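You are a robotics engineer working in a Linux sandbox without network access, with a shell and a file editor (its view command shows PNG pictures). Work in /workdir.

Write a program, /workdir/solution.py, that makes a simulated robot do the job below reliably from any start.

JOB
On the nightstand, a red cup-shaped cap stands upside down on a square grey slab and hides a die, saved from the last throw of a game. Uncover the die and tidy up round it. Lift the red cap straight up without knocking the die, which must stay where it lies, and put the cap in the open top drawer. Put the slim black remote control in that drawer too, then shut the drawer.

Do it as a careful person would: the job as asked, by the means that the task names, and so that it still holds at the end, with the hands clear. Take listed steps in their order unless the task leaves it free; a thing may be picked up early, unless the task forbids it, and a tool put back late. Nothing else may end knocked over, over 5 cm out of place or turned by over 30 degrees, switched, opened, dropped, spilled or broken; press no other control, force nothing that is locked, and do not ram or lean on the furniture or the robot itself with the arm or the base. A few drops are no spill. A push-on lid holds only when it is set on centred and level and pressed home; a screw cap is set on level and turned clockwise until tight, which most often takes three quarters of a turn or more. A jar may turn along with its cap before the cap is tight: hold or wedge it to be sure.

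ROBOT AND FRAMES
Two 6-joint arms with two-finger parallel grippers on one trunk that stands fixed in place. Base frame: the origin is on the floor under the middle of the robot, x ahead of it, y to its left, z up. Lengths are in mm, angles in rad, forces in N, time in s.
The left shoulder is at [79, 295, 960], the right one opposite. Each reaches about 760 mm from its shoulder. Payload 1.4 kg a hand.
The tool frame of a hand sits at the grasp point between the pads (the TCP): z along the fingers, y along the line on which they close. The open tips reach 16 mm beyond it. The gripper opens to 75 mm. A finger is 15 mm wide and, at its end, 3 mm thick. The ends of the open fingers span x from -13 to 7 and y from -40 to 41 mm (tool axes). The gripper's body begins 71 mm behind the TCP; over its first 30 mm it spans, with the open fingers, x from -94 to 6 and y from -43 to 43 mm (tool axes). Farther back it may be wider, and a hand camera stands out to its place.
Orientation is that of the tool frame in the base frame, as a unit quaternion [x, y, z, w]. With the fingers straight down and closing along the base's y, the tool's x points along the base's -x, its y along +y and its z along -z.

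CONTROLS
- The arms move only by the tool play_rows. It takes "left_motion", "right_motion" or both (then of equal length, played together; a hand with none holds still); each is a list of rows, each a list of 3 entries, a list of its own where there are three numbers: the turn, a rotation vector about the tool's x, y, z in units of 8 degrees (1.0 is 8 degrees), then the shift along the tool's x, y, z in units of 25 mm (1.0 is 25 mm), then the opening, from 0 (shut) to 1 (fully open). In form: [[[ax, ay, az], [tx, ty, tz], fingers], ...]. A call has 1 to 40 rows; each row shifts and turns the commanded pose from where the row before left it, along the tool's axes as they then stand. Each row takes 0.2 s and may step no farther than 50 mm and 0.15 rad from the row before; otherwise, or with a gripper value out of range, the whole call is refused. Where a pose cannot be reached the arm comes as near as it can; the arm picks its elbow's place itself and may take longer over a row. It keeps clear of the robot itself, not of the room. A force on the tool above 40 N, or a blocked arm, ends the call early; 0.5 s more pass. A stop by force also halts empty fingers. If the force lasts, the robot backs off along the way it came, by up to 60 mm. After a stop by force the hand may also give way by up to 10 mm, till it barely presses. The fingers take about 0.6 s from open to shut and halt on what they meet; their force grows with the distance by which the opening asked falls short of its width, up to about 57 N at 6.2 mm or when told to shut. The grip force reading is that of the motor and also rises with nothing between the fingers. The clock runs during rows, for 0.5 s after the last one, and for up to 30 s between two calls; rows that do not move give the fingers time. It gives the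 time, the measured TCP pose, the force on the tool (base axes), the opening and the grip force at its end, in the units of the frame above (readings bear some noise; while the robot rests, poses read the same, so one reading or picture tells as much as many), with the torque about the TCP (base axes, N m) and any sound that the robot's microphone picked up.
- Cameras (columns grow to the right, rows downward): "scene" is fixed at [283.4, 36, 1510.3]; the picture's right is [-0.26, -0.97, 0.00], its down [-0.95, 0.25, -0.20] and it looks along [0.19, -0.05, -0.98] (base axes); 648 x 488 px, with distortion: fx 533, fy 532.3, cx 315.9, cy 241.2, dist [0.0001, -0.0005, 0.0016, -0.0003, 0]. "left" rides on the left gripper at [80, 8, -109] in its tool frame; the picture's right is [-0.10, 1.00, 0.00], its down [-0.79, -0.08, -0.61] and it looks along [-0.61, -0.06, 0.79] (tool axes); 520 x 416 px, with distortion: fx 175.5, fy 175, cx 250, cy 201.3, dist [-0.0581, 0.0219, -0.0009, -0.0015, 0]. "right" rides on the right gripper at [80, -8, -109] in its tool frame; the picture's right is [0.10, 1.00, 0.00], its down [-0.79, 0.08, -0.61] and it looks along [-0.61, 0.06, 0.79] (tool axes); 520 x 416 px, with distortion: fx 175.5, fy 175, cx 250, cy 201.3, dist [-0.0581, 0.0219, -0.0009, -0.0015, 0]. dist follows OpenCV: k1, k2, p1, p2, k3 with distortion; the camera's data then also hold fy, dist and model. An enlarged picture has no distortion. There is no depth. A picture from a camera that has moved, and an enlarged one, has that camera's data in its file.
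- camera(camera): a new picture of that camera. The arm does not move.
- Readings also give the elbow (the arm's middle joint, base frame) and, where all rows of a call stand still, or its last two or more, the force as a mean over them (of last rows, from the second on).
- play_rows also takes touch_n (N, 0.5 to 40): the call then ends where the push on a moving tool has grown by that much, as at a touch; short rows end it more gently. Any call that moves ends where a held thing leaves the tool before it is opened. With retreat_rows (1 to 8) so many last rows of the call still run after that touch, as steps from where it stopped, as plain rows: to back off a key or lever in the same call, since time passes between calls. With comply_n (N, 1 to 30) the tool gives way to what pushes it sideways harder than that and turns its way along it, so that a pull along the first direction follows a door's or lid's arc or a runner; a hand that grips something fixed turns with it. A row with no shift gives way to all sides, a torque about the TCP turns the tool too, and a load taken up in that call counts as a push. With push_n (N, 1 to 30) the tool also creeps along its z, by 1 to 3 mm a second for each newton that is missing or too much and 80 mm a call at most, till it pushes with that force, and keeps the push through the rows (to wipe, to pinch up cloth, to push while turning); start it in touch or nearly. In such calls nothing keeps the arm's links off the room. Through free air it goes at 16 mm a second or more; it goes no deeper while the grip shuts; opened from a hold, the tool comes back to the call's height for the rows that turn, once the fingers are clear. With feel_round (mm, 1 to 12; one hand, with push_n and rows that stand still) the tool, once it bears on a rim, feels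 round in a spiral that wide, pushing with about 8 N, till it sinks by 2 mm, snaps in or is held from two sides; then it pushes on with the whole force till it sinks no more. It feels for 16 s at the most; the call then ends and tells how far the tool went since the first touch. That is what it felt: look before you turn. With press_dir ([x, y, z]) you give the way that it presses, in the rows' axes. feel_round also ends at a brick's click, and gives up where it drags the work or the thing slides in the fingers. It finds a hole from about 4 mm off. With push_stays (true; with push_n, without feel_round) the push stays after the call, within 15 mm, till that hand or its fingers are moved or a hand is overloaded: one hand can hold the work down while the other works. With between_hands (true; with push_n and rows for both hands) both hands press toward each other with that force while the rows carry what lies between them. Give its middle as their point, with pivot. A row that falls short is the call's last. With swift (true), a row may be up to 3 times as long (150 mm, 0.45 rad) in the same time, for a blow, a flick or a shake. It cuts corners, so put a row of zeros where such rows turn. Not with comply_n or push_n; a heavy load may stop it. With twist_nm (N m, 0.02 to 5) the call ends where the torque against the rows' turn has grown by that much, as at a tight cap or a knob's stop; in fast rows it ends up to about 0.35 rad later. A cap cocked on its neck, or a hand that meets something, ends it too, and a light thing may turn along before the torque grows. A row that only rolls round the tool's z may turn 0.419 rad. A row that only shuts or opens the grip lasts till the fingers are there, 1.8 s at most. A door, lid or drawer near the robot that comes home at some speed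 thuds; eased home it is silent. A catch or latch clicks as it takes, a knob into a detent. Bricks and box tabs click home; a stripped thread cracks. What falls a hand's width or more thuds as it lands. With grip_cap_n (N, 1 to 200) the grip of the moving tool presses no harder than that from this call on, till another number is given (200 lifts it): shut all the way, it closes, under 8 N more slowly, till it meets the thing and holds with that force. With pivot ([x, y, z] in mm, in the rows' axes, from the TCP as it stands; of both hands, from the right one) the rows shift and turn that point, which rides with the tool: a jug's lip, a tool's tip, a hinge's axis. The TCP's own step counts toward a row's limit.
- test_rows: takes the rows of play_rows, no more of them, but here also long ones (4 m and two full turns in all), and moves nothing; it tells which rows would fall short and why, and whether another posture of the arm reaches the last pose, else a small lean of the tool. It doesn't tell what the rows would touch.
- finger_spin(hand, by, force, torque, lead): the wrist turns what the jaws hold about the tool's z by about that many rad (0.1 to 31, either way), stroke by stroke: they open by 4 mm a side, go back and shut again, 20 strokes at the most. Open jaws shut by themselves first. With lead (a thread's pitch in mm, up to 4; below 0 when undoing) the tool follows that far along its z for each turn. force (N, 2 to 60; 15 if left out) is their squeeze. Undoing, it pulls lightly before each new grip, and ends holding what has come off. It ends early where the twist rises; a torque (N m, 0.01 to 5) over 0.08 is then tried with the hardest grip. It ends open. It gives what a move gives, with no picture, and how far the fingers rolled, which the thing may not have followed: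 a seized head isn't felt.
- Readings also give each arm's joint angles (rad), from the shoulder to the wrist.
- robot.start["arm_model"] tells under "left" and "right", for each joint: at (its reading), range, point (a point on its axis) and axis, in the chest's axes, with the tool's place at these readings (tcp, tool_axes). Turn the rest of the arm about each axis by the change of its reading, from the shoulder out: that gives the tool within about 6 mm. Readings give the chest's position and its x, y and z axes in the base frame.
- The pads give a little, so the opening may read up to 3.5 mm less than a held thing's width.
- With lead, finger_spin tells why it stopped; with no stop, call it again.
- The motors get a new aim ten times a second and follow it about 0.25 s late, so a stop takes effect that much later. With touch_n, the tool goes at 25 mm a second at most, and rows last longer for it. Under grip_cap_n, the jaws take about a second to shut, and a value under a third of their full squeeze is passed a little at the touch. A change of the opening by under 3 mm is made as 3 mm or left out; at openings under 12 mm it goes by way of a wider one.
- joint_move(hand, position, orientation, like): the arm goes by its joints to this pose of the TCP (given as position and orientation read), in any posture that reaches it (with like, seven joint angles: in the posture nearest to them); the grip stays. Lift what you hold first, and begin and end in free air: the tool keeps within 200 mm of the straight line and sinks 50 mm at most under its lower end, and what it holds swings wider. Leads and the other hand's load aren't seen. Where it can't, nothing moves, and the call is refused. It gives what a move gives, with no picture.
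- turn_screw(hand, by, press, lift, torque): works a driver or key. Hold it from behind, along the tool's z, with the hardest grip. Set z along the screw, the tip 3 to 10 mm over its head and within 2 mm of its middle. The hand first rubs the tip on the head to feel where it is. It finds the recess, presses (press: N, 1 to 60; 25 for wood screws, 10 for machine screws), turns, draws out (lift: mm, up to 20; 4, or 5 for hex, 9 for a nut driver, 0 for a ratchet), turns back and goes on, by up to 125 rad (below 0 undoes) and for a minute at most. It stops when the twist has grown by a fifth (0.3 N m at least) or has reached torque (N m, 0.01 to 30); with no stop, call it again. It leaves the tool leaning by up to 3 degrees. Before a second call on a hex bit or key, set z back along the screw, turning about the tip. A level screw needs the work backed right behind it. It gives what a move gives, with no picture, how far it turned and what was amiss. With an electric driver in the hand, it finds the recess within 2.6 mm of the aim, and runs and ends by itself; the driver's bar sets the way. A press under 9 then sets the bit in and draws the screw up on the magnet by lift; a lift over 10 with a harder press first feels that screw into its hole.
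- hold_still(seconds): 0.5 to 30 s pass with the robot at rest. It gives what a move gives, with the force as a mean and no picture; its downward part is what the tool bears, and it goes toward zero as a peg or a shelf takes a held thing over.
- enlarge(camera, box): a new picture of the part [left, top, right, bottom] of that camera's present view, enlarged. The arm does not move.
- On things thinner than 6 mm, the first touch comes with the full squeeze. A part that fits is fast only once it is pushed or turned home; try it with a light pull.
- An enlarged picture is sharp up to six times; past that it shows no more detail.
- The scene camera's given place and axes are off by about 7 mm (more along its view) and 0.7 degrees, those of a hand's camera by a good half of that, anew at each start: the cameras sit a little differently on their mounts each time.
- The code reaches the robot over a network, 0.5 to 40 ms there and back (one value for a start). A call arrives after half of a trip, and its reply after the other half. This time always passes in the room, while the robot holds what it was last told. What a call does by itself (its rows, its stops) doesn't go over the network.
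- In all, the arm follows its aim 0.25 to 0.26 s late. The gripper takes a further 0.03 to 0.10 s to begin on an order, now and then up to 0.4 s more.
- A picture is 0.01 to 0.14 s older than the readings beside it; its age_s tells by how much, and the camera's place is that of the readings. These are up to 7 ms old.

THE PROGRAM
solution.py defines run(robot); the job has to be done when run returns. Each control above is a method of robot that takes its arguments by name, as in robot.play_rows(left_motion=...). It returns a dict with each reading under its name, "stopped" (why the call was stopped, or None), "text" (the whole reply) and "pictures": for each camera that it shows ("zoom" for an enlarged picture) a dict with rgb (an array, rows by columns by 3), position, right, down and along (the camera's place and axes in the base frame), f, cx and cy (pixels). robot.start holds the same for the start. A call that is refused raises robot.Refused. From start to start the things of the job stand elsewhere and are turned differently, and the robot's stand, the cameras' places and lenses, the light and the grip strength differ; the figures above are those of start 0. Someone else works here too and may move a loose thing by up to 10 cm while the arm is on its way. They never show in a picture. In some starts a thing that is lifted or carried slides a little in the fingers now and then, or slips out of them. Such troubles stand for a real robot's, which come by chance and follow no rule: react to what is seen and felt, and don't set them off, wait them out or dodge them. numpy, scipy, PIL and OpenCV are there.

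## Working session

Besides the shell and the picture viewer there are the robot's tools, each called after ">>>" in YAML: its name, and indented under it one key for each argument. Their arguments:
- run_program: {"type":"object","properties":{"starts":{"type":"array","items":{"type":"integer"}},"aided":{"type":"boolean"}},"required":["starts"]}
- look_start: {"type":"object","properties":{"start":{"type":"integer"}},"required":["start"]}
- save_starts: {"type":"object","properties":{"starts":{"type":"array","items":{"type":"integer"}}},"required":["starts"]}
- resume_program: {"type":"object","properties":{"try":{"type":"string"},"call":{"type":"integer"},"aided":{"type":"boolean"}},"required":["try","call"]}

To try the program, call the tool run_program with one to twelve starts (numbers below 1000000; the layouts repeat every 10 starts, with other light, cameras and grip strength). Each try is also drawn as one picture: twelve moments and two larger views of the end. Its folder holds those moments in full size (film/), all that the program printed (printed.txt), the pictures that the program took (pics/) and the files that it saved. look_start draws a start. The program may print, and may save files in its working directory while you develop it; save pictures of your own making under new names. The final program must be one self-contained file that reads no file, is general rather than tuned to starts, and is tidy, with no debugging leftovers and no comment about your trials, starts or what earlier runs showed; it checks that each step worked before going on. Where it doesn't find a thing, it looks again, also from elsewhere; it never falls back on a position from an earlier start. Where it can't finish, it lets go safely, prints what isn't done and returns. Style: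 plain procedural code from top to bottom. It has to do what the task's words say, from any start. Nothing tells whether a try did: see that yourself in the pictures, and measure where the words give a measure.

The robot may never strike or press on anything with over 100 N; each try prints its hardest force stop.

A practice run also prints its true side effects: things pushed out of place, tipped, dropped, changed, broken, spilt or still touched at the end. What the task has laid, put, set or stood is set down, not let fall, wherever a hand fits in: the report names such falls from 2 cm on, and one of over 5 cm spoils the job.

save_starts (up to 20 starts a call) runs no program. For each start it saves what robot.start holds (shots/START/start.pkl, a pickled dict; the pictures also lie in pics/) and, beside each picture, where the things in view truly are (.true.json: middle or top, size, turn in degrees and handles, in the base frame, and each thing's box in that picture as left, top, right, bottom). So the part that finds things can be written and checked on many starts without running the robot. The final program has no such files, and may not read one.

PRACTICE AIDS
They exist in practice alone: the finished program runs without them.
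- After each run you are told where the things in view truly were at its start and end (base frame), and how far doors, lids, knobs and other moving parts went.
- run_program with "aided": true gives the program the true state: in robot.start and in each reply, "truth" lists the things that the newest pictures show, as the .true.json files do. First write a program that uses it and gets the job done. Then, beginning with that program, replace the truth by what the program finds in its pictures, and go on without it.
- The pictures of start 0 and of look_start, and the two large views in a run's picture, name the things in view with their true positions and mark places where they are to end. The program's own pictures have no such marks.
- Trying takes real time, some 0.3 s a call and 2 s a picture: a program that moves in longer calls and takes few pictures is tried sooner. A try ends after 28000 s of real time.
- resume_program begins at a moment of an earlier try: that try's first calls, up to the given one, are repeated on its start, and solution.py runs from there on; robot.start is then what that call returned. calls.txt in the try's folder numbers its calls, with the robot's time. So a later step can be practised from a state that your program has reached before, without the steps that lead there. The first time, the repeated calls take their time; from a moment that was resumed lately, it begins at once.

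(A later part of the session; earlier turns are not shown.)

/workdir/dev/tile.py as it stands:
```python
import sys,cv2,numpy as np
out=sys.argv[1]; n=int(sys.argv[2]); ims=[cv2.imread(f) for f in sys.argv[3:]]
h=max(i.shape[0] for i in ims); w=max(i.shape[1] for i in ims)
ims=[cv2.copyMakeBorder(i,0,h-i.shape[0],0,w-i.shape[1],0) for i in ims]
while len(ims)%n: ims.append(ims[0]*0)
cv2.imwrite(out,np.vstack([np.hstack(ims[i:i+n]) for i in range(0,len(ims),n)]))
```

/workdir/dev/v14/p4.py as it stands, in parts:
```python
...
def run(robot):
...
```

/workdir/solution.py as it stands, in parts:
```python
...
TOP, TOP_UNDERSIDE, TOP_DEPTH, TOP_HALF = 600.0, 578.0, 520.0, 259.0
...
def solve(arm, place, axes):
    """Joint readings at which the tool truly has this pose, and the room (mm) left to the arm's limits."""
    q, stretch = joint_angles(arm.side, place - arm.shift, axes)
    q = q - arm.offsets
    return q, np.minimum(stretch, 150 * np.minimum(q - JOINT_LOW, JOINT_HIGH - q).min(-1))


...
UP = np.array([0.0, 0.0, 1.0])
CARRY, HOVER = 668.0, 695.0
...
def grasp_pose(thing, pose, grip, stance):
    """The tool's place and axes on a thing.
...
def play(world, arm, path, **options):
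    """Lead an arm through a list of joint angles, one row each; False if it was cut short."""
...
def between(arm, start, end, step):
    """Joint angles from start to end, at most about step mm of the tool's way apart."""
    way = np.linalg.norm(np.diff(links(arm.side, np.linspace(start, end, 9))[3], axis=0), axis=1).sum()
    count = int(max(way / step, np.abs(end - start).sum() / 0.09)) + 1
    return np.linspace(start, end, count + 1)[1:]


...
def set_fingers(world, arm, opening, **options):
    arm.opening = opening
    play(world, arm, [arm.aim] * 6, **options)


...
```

>>> run_program:
  starts: [40,41,42,43,44,45,46,47,48,49]

```text
start 40: the program ran to its end; ended at 516 s after 281 calls; force stops 0; side effects: none; picture: runs/027_start40/film.png
truly, at the start (base frame, mm): lid middle [610.0, 140.0, 644.0], turned 90.0 degrees; top nightstand drawer compartment top [404.0, -37.0, 437.0], turned -90.0 degrees; television remote middle [657.0, 23.0, 607.0], turned 97.0 degrees; top nightstand drawer middle [405.0, -37.0, 469.0], slid to 270.0 (shut 0.0, open 330.0); plaster model base middle [610.0, 140.0, 609.0], turned 90.0 degrees; remote power button middle [627.0, 19.0, 616.0], slid to -0.0 (shut 0.0, open 2.0); quarter middle [341.0, 119.0, 438.0], turned -15.0 degrees; quarter middle [385.0, 118.0, 438.0], turned -154.0 degrees; quarter middle [299.0, 118.0, 438.0], turned -73.0 degrees; quarter middle [427.0, 118.0, 438.0], turned -65.0 degrees; dime middle [383.0, 79.0, 438.0], turned -155.0 degrees; dime middle [343.0, 76.0, 438.0], turned -54.0 degrees; remote source button middle [650.0, 22.0, 616.0], slid to -0.0 (shut 0.0, open 2.0); dime middle [298.0, 79.0, 438.0], turned -42.0 degrees; dime middle [426.0, 77.0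, 438.0], turned -159.0 degrees; nickel middle [341.0, 37.0, 438.0], turned -147.0 degrees
truly, at the end (base frame, mm): lid middle [667.0, -24.0, 463.0], turned 45.0 degrees; television remote middle [604.0, 33.0, 446.0], turned -20.0 degrees; top nightstand drawer middle [675.0, -37.0, 469.0], slid to -0.0 (shut 0.0, open 330.0); die middle [610.0, 140.0, 626.0], turned 90.0 degrees
truly, parts that move: top nightstand drawer slides from 0 (shut) to 330 (open) mm: 270 at the start, 0 to 270 on the way, -0 at the end; remote power button slides from 0 (shut) to 2 (open) mm: -0 at the start, -0 to -0 on the way, -0 at the end; remote source button slides from 0 (shut) to 2 (open) mm: -0 at the start, -0 to -0 on the way, -0 at the end; handheld console power button slides from 0 (shut) to 2 (open) mm: -0 at the start, -0 to -0 on the way, -0 at the end; handheld console left thumb stick turns from 0 (shut) to 20 (open) degrees: -0 at the start, -0 to -0 on the way, -0 at the end; handheld console right thumb stick turns from 0 (shut) to 20 (open) degrees: -0 at the start, -0 to -0 on the way, -0 at the end; remote louder button slides from 0 (shut) to 2 (open) mm: -0 at the start, -0 to -0 on the way, -0 at the end; remote quieter button slides from 0 (shut) to 2 (open) mm: -0 at the start, -0 to -0 on the way, -0 at the end
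The remote slipped out of the fingers.
The remote slipped out of the fingers.

start 41: the program ran to its end; ended at 270 s after 145 calls; force stops 0; side effects: none; picture: runs/027_start41/film.png
truly, at the start (base frame, mm): lid middle [544.0, 177.0, 644.0], turned 135.0 degrees; top nightstand drawer compartment top [524.0, -94.0, 437.0], turned -45.0 degrees; television remote middle [677.0, 203.0, 607.0], turned -154.0 degrees; top nightstand drawer middle [524.0, -93.0, 469.0], slid to 270.0 (shut 0.0, open 330.0)
truly, at the end (base frame, mm): television remote middle [679.0, 113.0, 445.0], turned -102.0 degrees; top nightstand drawer middle [715.0, 97.0, 469.0], slid to -0.0 (shut 0.0, open 330.0); die middle [544.0, 177.0, 626.0], turned 135.0 degrees; plaster model base middle [544.0, 177.0, 609.0], turned 135.0 degrees
truly, parts that move: top nightstand drawer slides from 0 (shut) to 330 (open) mm: 270 at the start, -0 to 270 on the way, -0 at the end; remote power button slides from 0 (shut) to 2 (open) mm: -0 at the start, -0 to -0 on the way, -0 at the end; remote source button slides from 0 (shut) to 2 (open) mm: -0 at the start, -0 to -0 on the way, -0 at the end; remote louder button slides from 0 (shut) to 2 (open) mm: -0 at the start, -0 to -0 on the way, -0 at the end; handheld console power button slides from 0 (shut) to 2 (open) mm: -0 at the start, -0 to -0 on the way, -0 at the end; remote quieter button slides from 0 (shut) to 2 (open) mm: -0 at the start, -0 to -0 on the way, -0 at the end; handheld console right thumb stick turns from 0 (shut) to 20 (open) degrees: -0 at the start, -0 to -0 on the way, -0 at the end; handheld console left thumb stick turns from 0 (shut) to 20 (open) degrees: -0 at the start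, -0 to -0 on the way, -0 at the end

start 42: the program ran to its end; ended at 379 s after 206 calls; force stops 0; side effects: none; picture: runs/027_start42/film.png
truly, at the start (base frame, mm): lid middle [660.0, 140.0, 644.0], turned 90.0 degrees; top nightstand drawer compartment top [454.0, -37.0, 437.0], turned -90.0 degrees; television remote middle [697.0, 57.0, 607.0], turned -84.0 degrees; top nightstand drawer middle [455.0, -37.0, 469.0], slid to 270.0 (shut 0.0, open 330.0); plaster model base middle [660.0, 140.0, 609.0], turned 90.0 degrees; remote quieter button middle [658.0, 53.0, 616.0], slid to -0.0 (shut 0.0, open 2.0); remote louder button middle [681.0, 55.0, 616.0], slid to -0.0 (shut 0.0, open 2.0); remote source button middle [704.0, 58.0, 616.0], slid to -0.0 (shut 0.0, open 2.0); quarter middle [391.0, 119.0, 438.0], turned -15.0 degrees; quarter middle [349.0, 118.0, 438.0], turned -73.0 degrees; quarter middle [435.0, 118.0, 438.0], turned -154.0 degrees; quarter middle [477.0, 118.0, 438.0], turned -65.0 degrees; dime middle [393.0, 76.0, 438.0], turned -54.0 degrees; dime middle [348.0, 79.0, 438.0], turned -42.0 degrees; dime middle [433.0, 79.0, 438.0], turned -155.0 degrees; remote power button middle [727.0, 60.0, 616.0], slid to -0.0 (shut 0.0, open 2.0)
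truly, at the end (base frame, mm): lid middle [720.0, -19.0, 463.0], turned 58.0 degrees; television remote middle [652.0, 43.0, 446.0], turned 164.0 degrees; top nightstand drawer middle [725.0, -37.0, 469.0], slid to 0.0 (shut 0.0, open 330.0); die middle [660.0, 140.0, 626.0], turned 90.0 degrees
truly, parts that move: top nightstand drawer slides from 0 (shut) to 330 (open) mm: 270 at the start, 0 to 270 on the way, 0 at the end; remote quieter button slides from 0 (shut) to 2 (open) mm: -0 at the start, -0 to -0 on the way, -0 at the end; remote louder button slides from 0 (shut) to 2 (open) mm: -0 at the start, -0 to -0 on the way, -0 at the end; remote source button slides from 0 (shut) to 2 (open) mm: -0 at the start, -0 to -0 on the way, -0 at the end; remote power button slides from 0 (shut) to 2 (open) mm: -0 at the start, -0 to -0 on the way, -0 at the end; handheld console power button slides from 0 (shut) to 2 (open) mm: -0 at the start, -0 to -0 on the way, -0 at the end; handheld console right thumb stick turns from 0 (shut) to 20 (open) degrees: -0 at the start, -0 to -0 on the way, -0 at the end; handheld console right stick base turns from 0 (shut) to 20 (open) degrees: 0 at the start, 0 to 0 on the way, 0 at the end

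start 43: the program ran to its end; ended at 421 s after 223 calls; force stops 0; side effects: none; picture: runs/027_start43/film.png
truly, at the start (base frame, mm): lid middle [610.0, 140.0, 644.0], turned 90.0 degrees; top nightstand drawer compartment top [404.0, -37.0, 437.0], turned -90.0 degrees; television remote middle [682.0, 37.0, 607.0], turned 93.0 degrees; top nightstand drawer middle [405.0, -37.0, 469.0], slid to 270.0 (shut 0.0, open 330.0); plaster model base middle [610.0, 140.0, 609.0], turned 90.0 degrees; handheld console power button middle [651.0, -51.0, 620.0], slid to -0.0 (shut 0.0, open 2.0); handheld console middle [671.0, -126.0, 611.0], turned 92.0 degrees; remote power button middle [652.0, 36.0, 616.0], slid to -0.0 (shut 0.0, open 2.0); handheld console right thumb stick middle [689.0, -50.0, 623.0], turned to -0.0 degrees (shut 0.0, open 20.0); oat bar middle [406.0, -134.0, 445.0], turned -84.0 degrees; oat bar middle [324.0, -130.0, 445.0], turned -91.0 degrees; remote source button middle [675.0, 37.0, 616.0], slid to -0.0 (shut 0.0, open 2.0); oat bar middle [482.0, -127.0, 445.0], turned -87.0 degrees; quarter middle [341.0, 119.0, 438.0], turned -15.0 degrees; quarter middle [385.0, 118.0, 438.0], turned -154.0 degrees; quarter middle [299.0, 118.0, 438.0], turned -73.0 degrees
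truly, at the end (base frame, mm): television remote middle [591.0, 24.0, 446.0], turned 158.0 degrees; top nightstand drawer middle [675.0, -37.0, 469.0], slid to 0.0 (shut 0.0, open 330.0); die middle [610.0, 140.0, 626.0], turned 90.0 degrees
truly, parts that move: top nightstand drawer slides from 0 (shut) to 330 (open) mm: 270 at the start, 0 to 270 on the way, 0 at the end; handheld console power button slides from 0 (shut) to 2 (open) mm: -0 at the start, -0 to -0 on the way, -0 at the end; remote power button slides from 0 (shut) to 2 (open) mm: -0 at the start, -0 to -0 on the way, -0 at the end; handheld console right thumb stick turns from 0 (shut) to 20 (open) degrees: -0 at the start, -0 to -0 on the way, -0 at the end; remote source button slides from 0 (shut) to 2 (open) mm: -0 at the start, -0 to -0 on the way, -0 at the end; remote louder button slides from 0 (shut) to 2 (open) mm: -0 at the start, -0 to -0 on the way, -0 at the end; remote quieter button slides from 0 (shut) to 2 (open) mm: -0 at the start, -0 to -0 on the way, -0 at the end; handheld console left thumb stick turns from 0 (shut) to 20 (open) degrees: -0 at the start, -0 to -0 on the way, -0 at the end

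start 44: the program ran to its end; ended at 465 s after 251 calls; force stops 0; side effects: none; picture: runs/027_start44/film.png
truly, at the start (base frame, mm): lid middle [610.0, 140.0, 644.0], turned 90.0 degrees; top nightstand drawer compartment top [404.0, -37.0, 437.0], turned -90.0 degrees; television remote middle [638.0, 38.0, 607.0], turned -70.0 degrees; top nightstand drawer middle [405.0, -37.0, 469.0], slid to 270.0 (shut 0.0, open 330.0); remote quieter button middle [601.0, 24.0, 616.0], slid to -0.0 (shut 0.0, open 2.0); handheld console power button middle [651.0, -51.0, 620.0], slid to -0.0 (shut 0.0, open 2.0); remote louder button middle [623.0, 32.0, 616.0], slid to -0.0 (shut 0.0, open 2.0); handheld console middle [671.0, -126.0, 611.0], turned 92.0 degrees; remote source button middle [645.0, 40.0, 616.0], slid to -0.0 (shut 0.0, open 2.0); handheld console right thumb stick middle [689.0, -50.0, 623.0], turned to -0.0 degrees (shut 0.0, open 20.0); oat bar middle [406.0, -134.0, 445.0], turned -84.0 degrees; oat bar middle [324.0, -130.0, 445.0], turned -91.0 degrees; remote power button middle [666.0, 48.0, 616.0], slid to -0.0 (shut 0.0, open 2.0); oat bar middle [482.0, -127.0, 445.0], turned -87.0 degrees; plaster model base middle [610.0, 140.0, 609.0], turned 90.0 degrees; nickel middle [383.0, 34.0, 438.0], turned -56.0 degrees
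truly, at the end (base frame, mm): lid middle [672.0, -22.0, 463.0], turned 59.0 degrees; television remote middle [598.0, 59.0, 445.0], turned -4.0 degrees; top nightstand drawer middle [675.0, -37.0, 469.0], slid to -0.0 (shut 0.0, open 330.0); die middle [610.0, 140.0, 626.0], turned 90.0 degrees
truly, parts that move: top nightstand drawer slides from 0 (shut) to 330 (open) mm: 270 at the start, 0 to 270 on the way, -0 at the end; remote quieter button slides from 0 (shut) to 2 (open) mm: -0 at the start, -0 to -0 on the way, -0 at the end; handheld console power button slides from 0 (shut) to 2 (open) mm: -0 at the start, -0 to -0 on the way, -0 at the end; remote louder button slides from 0 (shut) to 2 (open) mm: -0 at the start, -0 to -0 on the way, -0 at the end; remote source button slides from 0 (shut) to 2 (open) mm: -0 at the start, -0 to -0 on the way, -0 at the end; handheld console right thumb stick turns from 0 (shut) to 20 (open) degrees: -0 at the start, -0 to -0 on the way, -0 at the end; remote power button slides from 0 (shut) to 2 (open) mm: -0 at the start, -0 to -0 on the way, -0 at the end; handheld console left thumb stick turns from 0 (shut) to 20 (open) degrees: -0 at the start, -0 to -0 on the way, -0 at the end
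The remote slipped out of the fingers.

start 45: the program ran to its end; ended at 327 s after 189 calls; force stops 0; side effects: none; picture: runs/027_start45/film.png
truly, at the start (base frame, mm): lid middle [360.0, 110.0, 644.0], turned 180.0 degrees; top nightstand drawer compartment top [537.0, -96.0, 437.0], turned 0.0 degrees; television remote middle [452.0, 269.0, 607.0], turned 17.0 degrees; top nightstand drawer middle [537.0, -96.0, 469.0], slid to 270.0 (shut 0.0, open 330.0); plaster model base middle [360.0, 110.0, 609.0], turned 180.0 degrees; remote quieter button middle [464.0, 232.0, 616.0], slid to -0.0 (shut 0.0, open 2.0); remote louder button middle [457.0, 254.0, 616.0], slid to -0.0 (shut 0.0, open 2.0); remote source button middle [450.0, 275.0, 616.0], slid to -0.0 (shut 0.0, open 2.0); remote power button middle [443.0, 297.0, 616.0], slid to -0.0 (shut 0.0, open 2.0); handheld console right thumb stick middle [550.0, 189.0, 623.0], turned to -0.0 degrees (shut 0.0, open 20.0); handheld console power button middle [551.0, 151.0, 620.0], slid to -0.0 (shut 0.0, open 2.0); handheld console middle [626.0, 171.0, 611.0], turned -178.0 degrees; quarter middle [382.0, -202.0, 438.0], turned 17.0 degrees; quarter middle [381.0, -159.0, 438.0], turned 75.0 degrees; dime middle [421.0, -202.0, 438.0], turned 48.0 degrees; dime middle [424.0, -157.0, 438.0], turned 36.0 degrees
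truly, at the end (base frame, mm): lid middle [514.0, 103.0, 463.0], turned 81.0 degrees; television remote middle [476.0, 183.0, 446.0], turned 89.0 degrees; top nightstand drawer middle [537.0, 174.0, 469.0], slid to -0.0 (shut 0.0, open 330.0); die middle [360.0, 110.0, 626.0], turned 180.0 degrees; plaster model base middle [360.0, 110.0, 609.0], turned 180.0 degrees; handheld console right thumb stick middle [550.0, 189.0, 623.0], turned to -0.0 degrees (shut 0.0, open 20.0); headphones middle [700.0, 440.0, 1035.0], turned -145.0 degrees; handheld console power button middle [551.0, 151.0, 620.0], slid to -0.0 (shut 0.0, open 2.0)
truly, parts that move: top nightstand drawer slides from 0 (shut) to 330 (open) mm: 270 at the start, -0 to 270 on the way, -0 at the end; remote quieter button slides from 0 (shut) to 2 (open) mm: -0 at the start, -0 to -0 on the way, -0 at the end; remote louder button slides from 0 (shut) to 2 (open) mm: -0 at the start, -0 to -0 on the way, -0 at the end; remote source button slides from 0 (shut) to 2 (open) mm: -0 at the start, -0 to -0 on the way, -0 at the end; remote power button slides from 0 (shut) to 2 (open) mm: -0 at the start, -0 to -0 on the way, -0 at the end; handheld console right thumb stick turns from 0 (shut) to 20 (open) degrees: -0 at the start, -0 to -0 on the way, -0 at the end; handheld console power button slides from 0 (shut) to 2 (open) mm: -0 at the start, -0 to -0 on the way, -0 at the end; handheld console left thumb stick turns from 0 (shut) to 20 (open) degrees: -0 at the start, -0 to -0 on the way, -0 at the end

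start 46: the program ran to its end; ended at 273 s after 145 calls; force stops 0; side effects: none; picture: runs/027_start46/film.png
truly, at the start (base frame, mm): lid middle [474.0, 177.0, 644.0], turned 135.0 degrees; top nightstand drawer compartment top [453.0, -94.0, 437.0], turned -45.0 degrees; television remote middle [575.0, 213.0, 607.0], turned -145.0 degrees; top nightstand drawer middle [453.0, -93.0, 469.0], slid to 270.0 (shut 0.0, open 330.0); nickel middle [328.0, -116.0, 438.0], turned 35.0 degrees; remote quieter button middle [552.0, 245.0, 616.0], slid to -0.0 (shut 0.0, open 2.0); nickel middle [357.0, -87.0, 438.0], turned -102.0 degrees; oat bar middle [462.0, -217.0, 445.0], turned -46.0 degrees; dime middle [297.0, -87.0, 438.0], turned 3.0 degrees; nickel middle [388.0, -58.0, 438.0], turned -11.0 degrees; handheld console power button middle [638.0, 71.0, 620.0], slid to -0.0 (shut 0.0, open 2.0); dime middle [330.0, -58.0, 438.0], turned -9.0 degrees; plaster model base middle [474.0, 177.0, 609.0], turned 135.0 degrees; dime middle [356.0, -27.0, 438.0], turned -110.0 degrees; oat bar middle [523.0, -161.0, 445.0], turned -39.0 degrees; quarter middle [269.0, -59.0, 438.0], turned -28.0 degrees
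truly, at the end (base frame, mm): lid middle [627.0, 103.0, 463.0], turned 68.0 degrees; television remote middle [547.0, 121.0, 446.0], turned 180.0 degrees; top nightstand drawer middle [644.0, 97.0, 469.0], slid to -0.0 (shut 0.0, open 330.0); die middle [474.0, 177.0, 626.0], turned 135.0 degrees; plaster model base middle [474.0, 177.0, 609.0], turned 135.0 degrees
truly, parts that move: top nightstand drawer slides from 0 (shut) to 330 (open) mm: 270 at the start, 0 to 270 on the way, -0 at the end; remote quieter button slides from 0 (shut) to 2 (open) mm: -0 at the start, -0 to -0 on the way, -0 at the end; handheld console power button slides from 0 (shut) to 2 (open) mm: -0 at the start, -0 to -0 on the way, -0 at the end; remote louder button slides from 0 (shut) to 2 (open) mm: -0 at the start, -0 to -0 on the way, -0 at the end; remote source button slides from 0 (shut) to 2 (open) mm: -0 at the start, -0 to -0 on the way, -0 at the end; remote power button slides from 0 (shut) to 2 (open) mm: -0 at the start, -0 to -0 on the way, -0 at the end; handheld console right thumb stick turns from 0 (shut) to 20 (open) degrees: -0 at the start, -0 to -0 on the way, -0 at the end; handheld console left thumb stick turns from 0 (shut) to 20 (open) degrees: -0 at the start, -0 to -0 on the way, -0 at the end

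start 47: the program ran to its end; ended at 305 s after 164 calls; force stops 0; side effects: none; picture: runs/027_start47/film.png
truly, at the start (base frame, mm): lid middle [610.0, 140.0, 644.0], turned 90.0 degrees; top nightstand drawer compartment top [404.0, -37.0, 437.0], turned -90.0 degrees; television remote middle [633.0, 5.0, 607.0], turned 132.0 degrees; top nightstand drawer middle [405.0, -37.0, 469.0], slid to 270.0 (shut 0.0, open 330.0); remote power button middle [611.0, -15.0, 616.0], slid to -0.0 (shut 0.0, open 2.0); handheld console left thumb stick middle [694.0, -202.0, 623.0], turned to -0.0 degrees (shut 0.0, open 20.0); handheld console middle [671.0, -126.0, 611.0], turned 92.0 degrees; handheld console power button middle [651.0, -51.0, 620.0], slid to -0.0 (shut 0.0, open 2.0); remote source button middle [628.0, 0.0, 616.0], slid to -0.0 (shut 0.0, open 2.0); handheld console right thumb stick middle [689.0, -50.0, 623.0], turned to -0.0 degrees (shut 0.0, open 20.0); remote louder button middle [645.0, 16.0, 616.0], slid to -0.0 (shut 0.0, open 2.0); remote quieter button middle [662.0, 31.0, 616.0], slid to -0.0 (shut 0.0, open 2.0); oat bar middle [406.0, -134.0, 445.0], turned -84.0 degrees
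truly, at the end (base frame, mm): lid middle [669.0, -18.0, 463.0], turned 51.0 degrees; television remote middle [595.0, 34.0, 445.0], turned 180.0 degrees; top nightstand drawer middle [675.0, -37.0, 469.0], slid to 0.0 (shut 0.0, open 330.0); die middle [610.0, 140.0, 626.0], turned 90.0 degrees
truly, parts that move: top nightstand drawer slides from 0 (shut) to 330 (open) mm: 270 at the start, -0 to 270 on the way, 0 at the end; remote power button slides from 0 (shut) to 2 (open) mm: -0 at the start, -0 to -0 on the way, -0 at the end; handheld console left thumb stick turns from 0 (shut) to 20 (open) degrees: -0 at the start, -0 to -0 on the way, -0 at the end; handheld console power button slides from 0 (shut) to 2 (open) mm: -0 at the start, -0 to -0 on the way, -0 at the end; remote source button slides from 0 (shut) to 2 (open) mm: -0 at the start, -0 to -0 on the way, -0 at the end; handheld console right thumb stick turns from 0 (shut) to 20 (open) degrees: -0 at the start, -0 to -0 on the way, -0 at the end; remote louder button slides from 0 (shut) to 2 (open) mm: -0 at the start, -0 to -0 on the way, -0 at the end; remote quieter button slides from 0 (shut) to 2 (open) mm: -0 at the start, -0 to -0 on the way, -0 at the end

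start 48: the program ran to its end; ended at 327 s after 191 calls; force stops 0; side effects: none; picture: runs/027_start48/film.png
truly, at the start (base frame, mm): lid middle [360.0, 110.0, 644.0], turned 180.0 degrees; top nightstand drawer compartment top [537.0, -96.0, 437.0], turned 0.0 degrees; television remote middle [473.0, 229.0, 607.0], turned 5.0 degrees; top nightstand drawer middle [537.0, -96.0, 469.0], slid to 270.0 (shut 0.0, open 330.0); plaster model base middle [360.0, 110.0, 609.0], turned 180.0 degrees; remote quieter button middle [476.0, 190.0, 616.0], slid to -0.0 (shut 0.0, open 2.0); remote louder button middle [474.0, 213.0, 616.0], slid to -0.0 (shut 0.0, open 2.0); remote source button middle [473.0, 236.0, 616.0], slid to -0.0 (shut 0.0, open 2.0); handheld console power button middle [551.0, 151.0, 620.0], slid to -0.0 (shut 0.0, open 2.0); remote power button middle [471.0, 259.0, 616.0], slid to -0.0 (shut 0.0, open 2.0); handheld console right thumb stick middle [550.0, 189.0, 623.0], turned to -0.0 degrees (shut 0.0, open 20.0); handheld console middle [626.0, 171.0, 611.0], turned -178.0 degrees; handheld console left thumb stick middle [702.0, 194.0, 623.0], turned to -0.0 degrees (shut 0.0, open 20.0); dime middle [421.0, -202.0, 438.0], turned 48.0 degrees; nickel middle [464.0, -201.0, 438.0], turned 80.0 degrees; quarter middle [382.0, -202.0, 438.0], turned 17.0 degrees
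truly, at the end (base frame, mm): lid middle [518.0, 104.0, 463.0], turned 84.0 degrees; television remote middle [477.0, 186.0, 446.0], turned 88.0 degrees; top nightstand drawer middle [537.0, 174.0, 469.0], slid to 0.0 (shut 0.0, open 330.0); die middle [360.0, 110.0, 626.0], turned 180.0 degrees; plaster model base middle [360.0, 110.0, 609.0], turned 180.0 degrees; handheld console right thumb stick middle [550.0, 189.0, 623.0], turned to -0.0 degrees (shut 0.0, open 20.0); handheld console power button middle [551.0, 151.0, 620.0], slid to -0.0 (shut 0.0, open 2.0)
truly, parts that move: top nightstand drawer slides from 0 (shut) to 330 (open) mm: 270 at the start, -0 to 270 on the way, 0 at the end; remote quieter button slides from 0 (shut) to 2 (open) mm: -0 at the start, -0 to -0 on the way, -0 at the end; remote louder button slides from 0 (shut) to 2 (open) mm: -0 at the start, -0 to -0 on the way, -0 at the end; remote source button slides from 0 (shut) to 2 (open) mm: -0 at the start, -0 to -0 on the way, -0 at the end; handheld console power button slides from 0 (shut) to 2 (open) mm: -0 at the start, -0 to -0 on the way, -0 at the end; remote power button slides from 0 (shut) to 2 (open) mm: -0 at the start, -0 to -0 on the way, -0 at the end; handheld console right thumb stick turns from 0 (shut) to 20 (open) degrees: -0 at the start, -0 to -0 on the way, -0 at the end; handheld console left thumb stick turns from 0 (shut) to 20 (open) degrees: -0 at the start, -0 to -0 on the way, -0 at the end

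start 49: the program ran to its end; ended at 320 s after 186 calls; force stops 0; side effects: none; picture: runs/027_start49/film.png
truly, at the start (base frame, mm): lid middle [410.0, 60.0, 644.0], turned 180.0 degrees; top nightstand drawer compartment top [587.0, -146.0, 437.0], turned 0.0 degrees; television remote middle [507.0, 223.0, 607.0], turned -73.0 degrees; top nightstand drawer middle [587.0, -146.0, 469.0], slid to 270.0 (shut 0.0, open 330.0); plaster model base middle [410.0, 60.0, 609.0], turned 180.0 degrees; remote quieter button middle [470.0, 211.0, 616.0], slid to -0.0 (shut 0.0, open 2.0); remote louder button middle [492.0, 218.0, 616.0], slid to -0.0 (shut 0.0, open 2.0); remote source button middle [514.0, 225.0, 616.0], slid to -0.0 (shut 0.0, open 2.0); remote power button middle [536.0, 232.0, 616.0], slid to -0.0 (shut 0.0, open 2.0); handheld console right thumb stick middle [600.0, 139.0, 623.0], turned to -0.0 degrees (shut 0.0, open 20.0); handheld console power button middle [601.0, 101.0, 620.0], slid to -0.0 (shut 0.0, open 2.0); handheld console middle [676.0, 121.0, 611.0], turned -178.0 degrees; handheld console left thumb stick middle [752.0, 144.0, 623.0], turned to -0.0 degrees (shut 0.0, open 20.0)
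truly, at the end (base frame, mm): lid middle [570.0, 56.0, 463.0], turned 99.0 degrees; television remote middle [514.0, 117.0, 446.0], turned -46.0 degrees; top nightstand drawer middle [587.0, 124.0, 469.0], slid to 0.0 (shut 0.0, open 330.0); die middle [410.0, 60.0, 626.0], turned 180.0 degrees; plaster model base middle [410.0, 60.0, 609.0], turned 180.0 degrees
truly, parts that move: top nightstand drawer slides from 0 (shut) to 330 (open) mm: 270 at the start, -0 to 270 on the way, 0 at the end; remote quieter button slides from 0 (shut) to 2 (open) mm: -0 at the start, -0 to -0 on the way, -0 at the end; remote louder button slides from 0 (shut) to 2 (open) mm: -0 at the start, -0 to -0 on the way, -0 at the end; remote source button slides from 0 (shut) to 2 (open) mm: -0 at the start, -0 to -0 on the way, -0 at the end; remote power button slides from 0 (shut) to 2 (open) mm: -0 at the start, -0 to -0 on the way, -0 at the end; handheld console right thumb stick turns from 0 (shut) to 20 (open) degrees: -0 at the start, -0 to -0 on the way, -0 at the end; handheld console power button slides from 0 (shut) to 2 (open) mm: -0 at the start, -0 to -0 on the way, -0 at the end; handheld console left thumb stick turns from 0 (shut) to 20 (open) degrees: -0 at the start, -0 to -0 on the way, -0 at the end
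```

```bash
cd /workdir && python3 dev/brief.py runs/027_*; for s in 41 43; do grep -E "^find" runs/027_start$s/dbg.txt | grep 437; done; python3 - <<'EOF'
import glob,subprocess
fs=[]
for s in range(40,50):
    L=open(f'/workdir/runs/027_start{s}/calls.txt').read().split('\n')
    en=[int(l.split()[0]) for l in L if 'enlarge' in l]
    pairs=[b for a,b in zip(en,en[1:]) if b==a+1]
    zs=sorted(glob.glob(f'/workdir/runs/027_start{s}/pics/*_zoom.png'))
    nums=[int(z.split('/')[-1].split('_')[0]) for z in zs]
    k=[i for i in range(1,len(nums)) if nums[i]==nums[i-1]+1][-1]
    fs.append(zs[k])
subprocess.run(['python3','/workdir/dev/tile.py','/workdir/dev/a.png','5']+fs)
EOF
```

```text
027_start40 
  cap l d0 t44 r1.87 lead12 g54.20 [0.1,0.7,1.4] side4.3 low-0.2
  rem l d45 t44 r1.55 low-4.7 lead13 g33.20 [3.6,-0.2,-3.9] side6.7 low4.0
  rem r d-25 t20 r0.57 low-5.3 lead24 g33.20 [2.5,1.3,-4.4] side7.2 <CUT 228.30 stopped in row 4 (right hand): the held thing left the tool>
  rem r d-25 t20 r0.59 find(remote-edge 0.53) find(remote-edge 0.59) low-4.3 lead19 g33.20 [1.1,0.9,-4.3] side6.0 <CUT 281.80 stopped in row 1 (right hand): the held thing left the tool>
  rem r d-25 t20 r0.58 find(remote-edge 0.53) find(remote-edge 0.58) low-4.5 lead23 g33.60 [2.8,0.5,-3.6] side1.6 low1.0
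  stroke r 44 264>102 felt 104.85 seen 109.00
  stroke r 0 109>40 felt 42.23 seen 27.00
  stroke r 0 42>0 thud felt 0.00 seen 29.00
027_start41 
  cap l d0 t10 r2.23 lead25 g53.60 [-0.2,-0.4,2.4] side3.5 low1.6 find(cap 0.60)
  rem l d0 t44 r1.71 find(remote 0.62) low-1.5 lead12 g34.60 [2.3,-0.1,-0.4] side9.1 low2.3
  stroke r 0 267>0 thud felt 0.00 seen 35.00
027_start42 
  cap l d0 t44 r2.40 lead21 g54.30 [-0.2,0.7,0.0] side4.5 low-2.3
  rem l d45 t44 r2.06 low-2.4 lead24 g34.50 [3.3,-0.7,-1.7] side7.9 low3.2
  rem l d0 t0 r0.91 low-1.4 lead25 g34.70 [-0.0,-1.5,-2.2] side3.6 low1.7
  stroke r 44 271>99 felt 102.29 seen 118.00
  stroke l 0 118>0 thud felt 0.00 seen 25.00
027_start43 
  cap l d0 t44 r1.88 lead13 g54.20 [0.7,-1.5,0.9] side1.8 low0.1
  rem l d56 t44 r1.62 low-2.8 lead9 g33.50 [1.6,-1.0,-2.2] side4.2 low-0.2
  rem r d-25 t20 r0.63 low-3.0 lead25 g33.10 [1.7,0.0,-2.5] side6.4 low-0.1
  stroke r 44 269>104 felt 102.85 seen 109.00
  stroke l 0 109>40 felt 42.02 seen 30.00
  stroke r 0 42>0 thud felt 0.00 seen 33.00
027_start44 
  cap l d0 t44 r1.45 lead23 g54.20 [-3.1,1.0,-0.2] side2.1 low-2.3
  rem r d45 t44 r1.23 low-1.8 lead37 g33.30 [1.3,2.8,-1.2] side6.7 low6.7
  rem r d0 t37 r0.70 low-3.6 lead16 g33.30 [2.3,2.5,-2.7] side3.4 <CUT 227.50 stopped in row 5 (right hand): the held thing left the tool> find(remote-edge 0.61)
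  rem r d0 t37 r0.70 find(remote-edge 0.49) find(remote-edge 0.46) low-3.3 lead20 g33.30 [1.4,0.2,-3.2] side6.7 nomatch low3.3
  stroke r 44 272>100 felt 102.51 seen 106.00
  stroke r 0 106>26 felt 27.39 seen 27.00
  stroke r 0 27>0 thud felt 0.00 seen 27.00
027_start45 
  cap r d0 t44 r1.29 lead12 g53.80 [0.0,1.6,0.7] side2.6 nomatch low-5.6
  rem l d0 t0 r1.27 low0.8 lead23 g33.20 [2.1,0.0,0.9] side2.6 low-0.0
  rem r d-25 t20 r0.76 low-0.6 lead15 g33.20 [2.3,-0.9,-0.0] side3.1 low0.5
  stroke r 0 272>0 thud felt 0.00 seen 38.00
027_start46 
  cap r d0 t44 r1.10 lead19 g53.90 [-0.7,0.2,1.3] side3.8 low-6.5
  rem l d-25 t29 r1.12 low0.6 lead23 g33.40 [2.0,-0.7,0.7] side4.8 nomatch low1.9
  stroke r 0 266>0 thud felt 0.00 seen 42.00
027_start47 
  cap l d0 t44 r1.45 lead18 g53.70 [-1.4,-0.4,0.5] side4.8 low-1.9
  rem r d56 t37 r1.15 low0.8 lead33 g33.30 [-0.1,-0.4,-0.1] side5.3 nomatch low-1.1
  stroke r 44 270>99 felt 99.63 seen 101.00
  stroke l 0 101>0 thud felt 0.00 seen 33.00
027_start48 
  cap r d0 t44 r1.33 lead9 g54.00 [0.8,0.0,-0.9] side2.2 nomatch low-2.2
  rem l d0 t0 r1.28 low-5.0 lead23 g33.30 [0.9,-1.5,-4.0] side4.7 low0.4
  rem r d-25 t20 r0.77 low-3.1 lead20 g33.30 [0.7,0.5,-3.0] side3.7 low3.8
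  stroke r 0 271>0 thud felt 0.00 seen 34.00
027_start49 
  cap r d0 t44 r1.34 lead14 g53.80 [-0.6,0.9,1.2] side2.8 nomatch low-3.8
  rem l d0 t20 r1.39 low-2.4 lead26 g33.10 [5.2,1.1,-1.5] side5.3 low-0.0
  rem r d25 t10 r0.89 low-3.2 lead21 g33.10 [2.1,0.7,-2.7] side4.7 nomatch low0.1
  stroke r 0 272>0 thud felt 0.00 seen 32.00
find cap [-84.9, 143.7, 437.0] yaw 0.00 score 0.60
find remote [-83.1, 36.1, 437.0] yaw 167.74 score 0.68
find cap [-71.5, 18.5, 437.0] yaw 0.00 score 0.88
find remote [-139.5, 77.3, 437.0] yaw 74.55 score 0.72
```

View /workdir/dev/a.png

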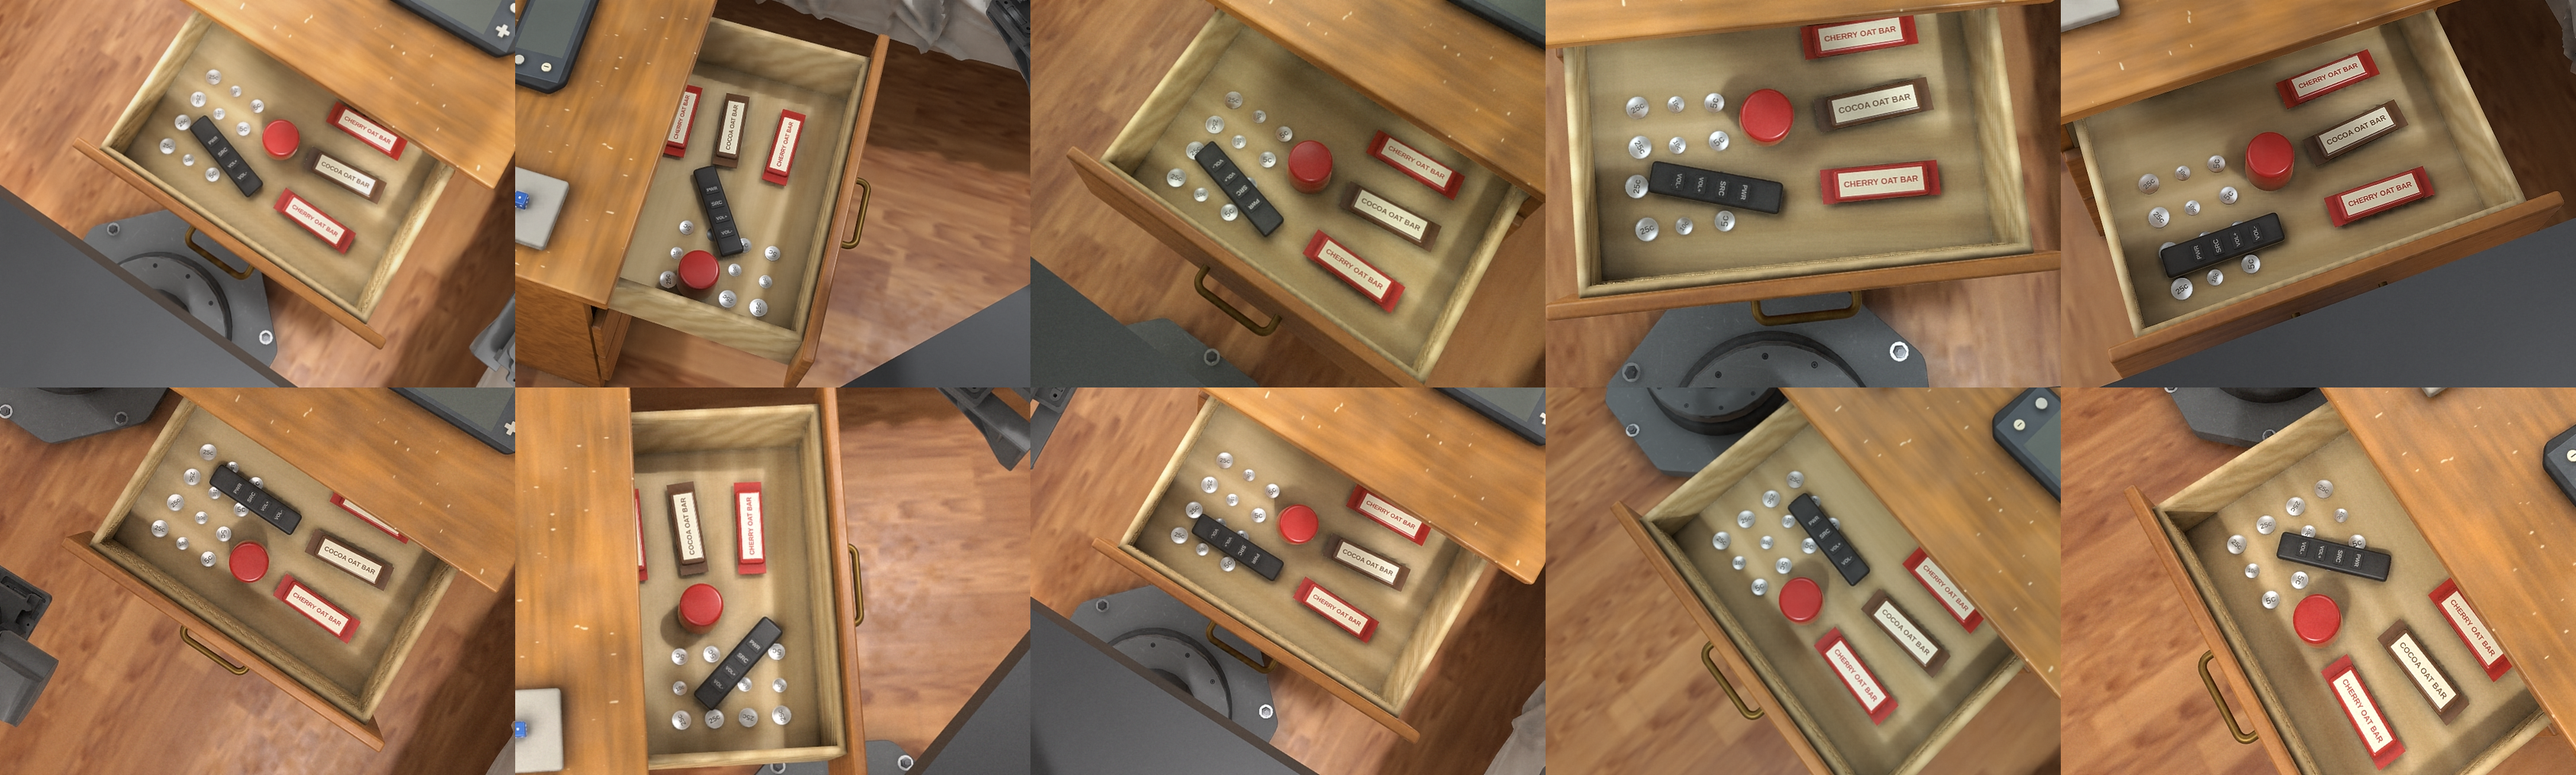

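```bash
cd /workdir && for l in 0 1 2 3 4 5 6 7 8 9; do echo -n "L$l: "; for r in runs/0{09,10,11,13,18,21,22,27}_start*$l; do [ -f $r/dbg.txt ] && grep -m1 -E "^find remote" $r/dbg.txt | sed -E 's/.*\[([-0-9]+)\.[0-9], ([-0-9]+)\.[0-9].*yaw ([0-9]+).*/(\1,\2,\3)/' | tr '\n' ' '; done; echo; done
cat > dev/exp6.py <<'EOF'


_put_down = put_down
DONE = []
def put_down(world, thing, move):
    arm = move.arm
    if thing.name == "remote" and not DONE and move.goal[2] < TOP:
        DONE.append(1)
        place, axes = grasp_pose(thing, move.goal, move.grip, move.leave)
        path = between(arm, arm.aim, solve(arm, place + (CARRY - move.goal[2]) * UP, axes)[0], 18)
        part = np.random.default_rng().uniform(0.45, 1.0)
        print("drop at", part)
        play(world, arm, path[:int(len(path) * part)])
        set_fingers(world, arm, 50.0)
        set_fingers(world, arm, 0.0)
        return False
    return _put_down(world, thing, move)
EOF
cat dev/p[1-4].py dev/exp6.py > solution.py
```

```text
L0: (185,74,7) (188,59,6) (181,63,6) 
L1: (245,104,115) (247,101,115) (247,106,115) 
L2: (174,93,5) (177,91,5) (171,93,5) (174,96,4) 
L3: (211,80,3) (208,74,2) (206,73,3) 
L4: (167,74,21) (166,75,21) (167,75,20) (167,75,20) (163,73,19) 
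L5: (298,85,107) (295,85,107) (298,84,107) 
L6: (237,132,125) (239,134,126) (239,134,126) (239,131,124) 
L7: (159,42,41) (160,42,41) (160,37,41) (160,39,41) 
L8: (265,58,94) (264,59,94) (265,61,94) (265,61,93) (256,63,94) 
L9: (305,73,16) (300,80,16) 
```

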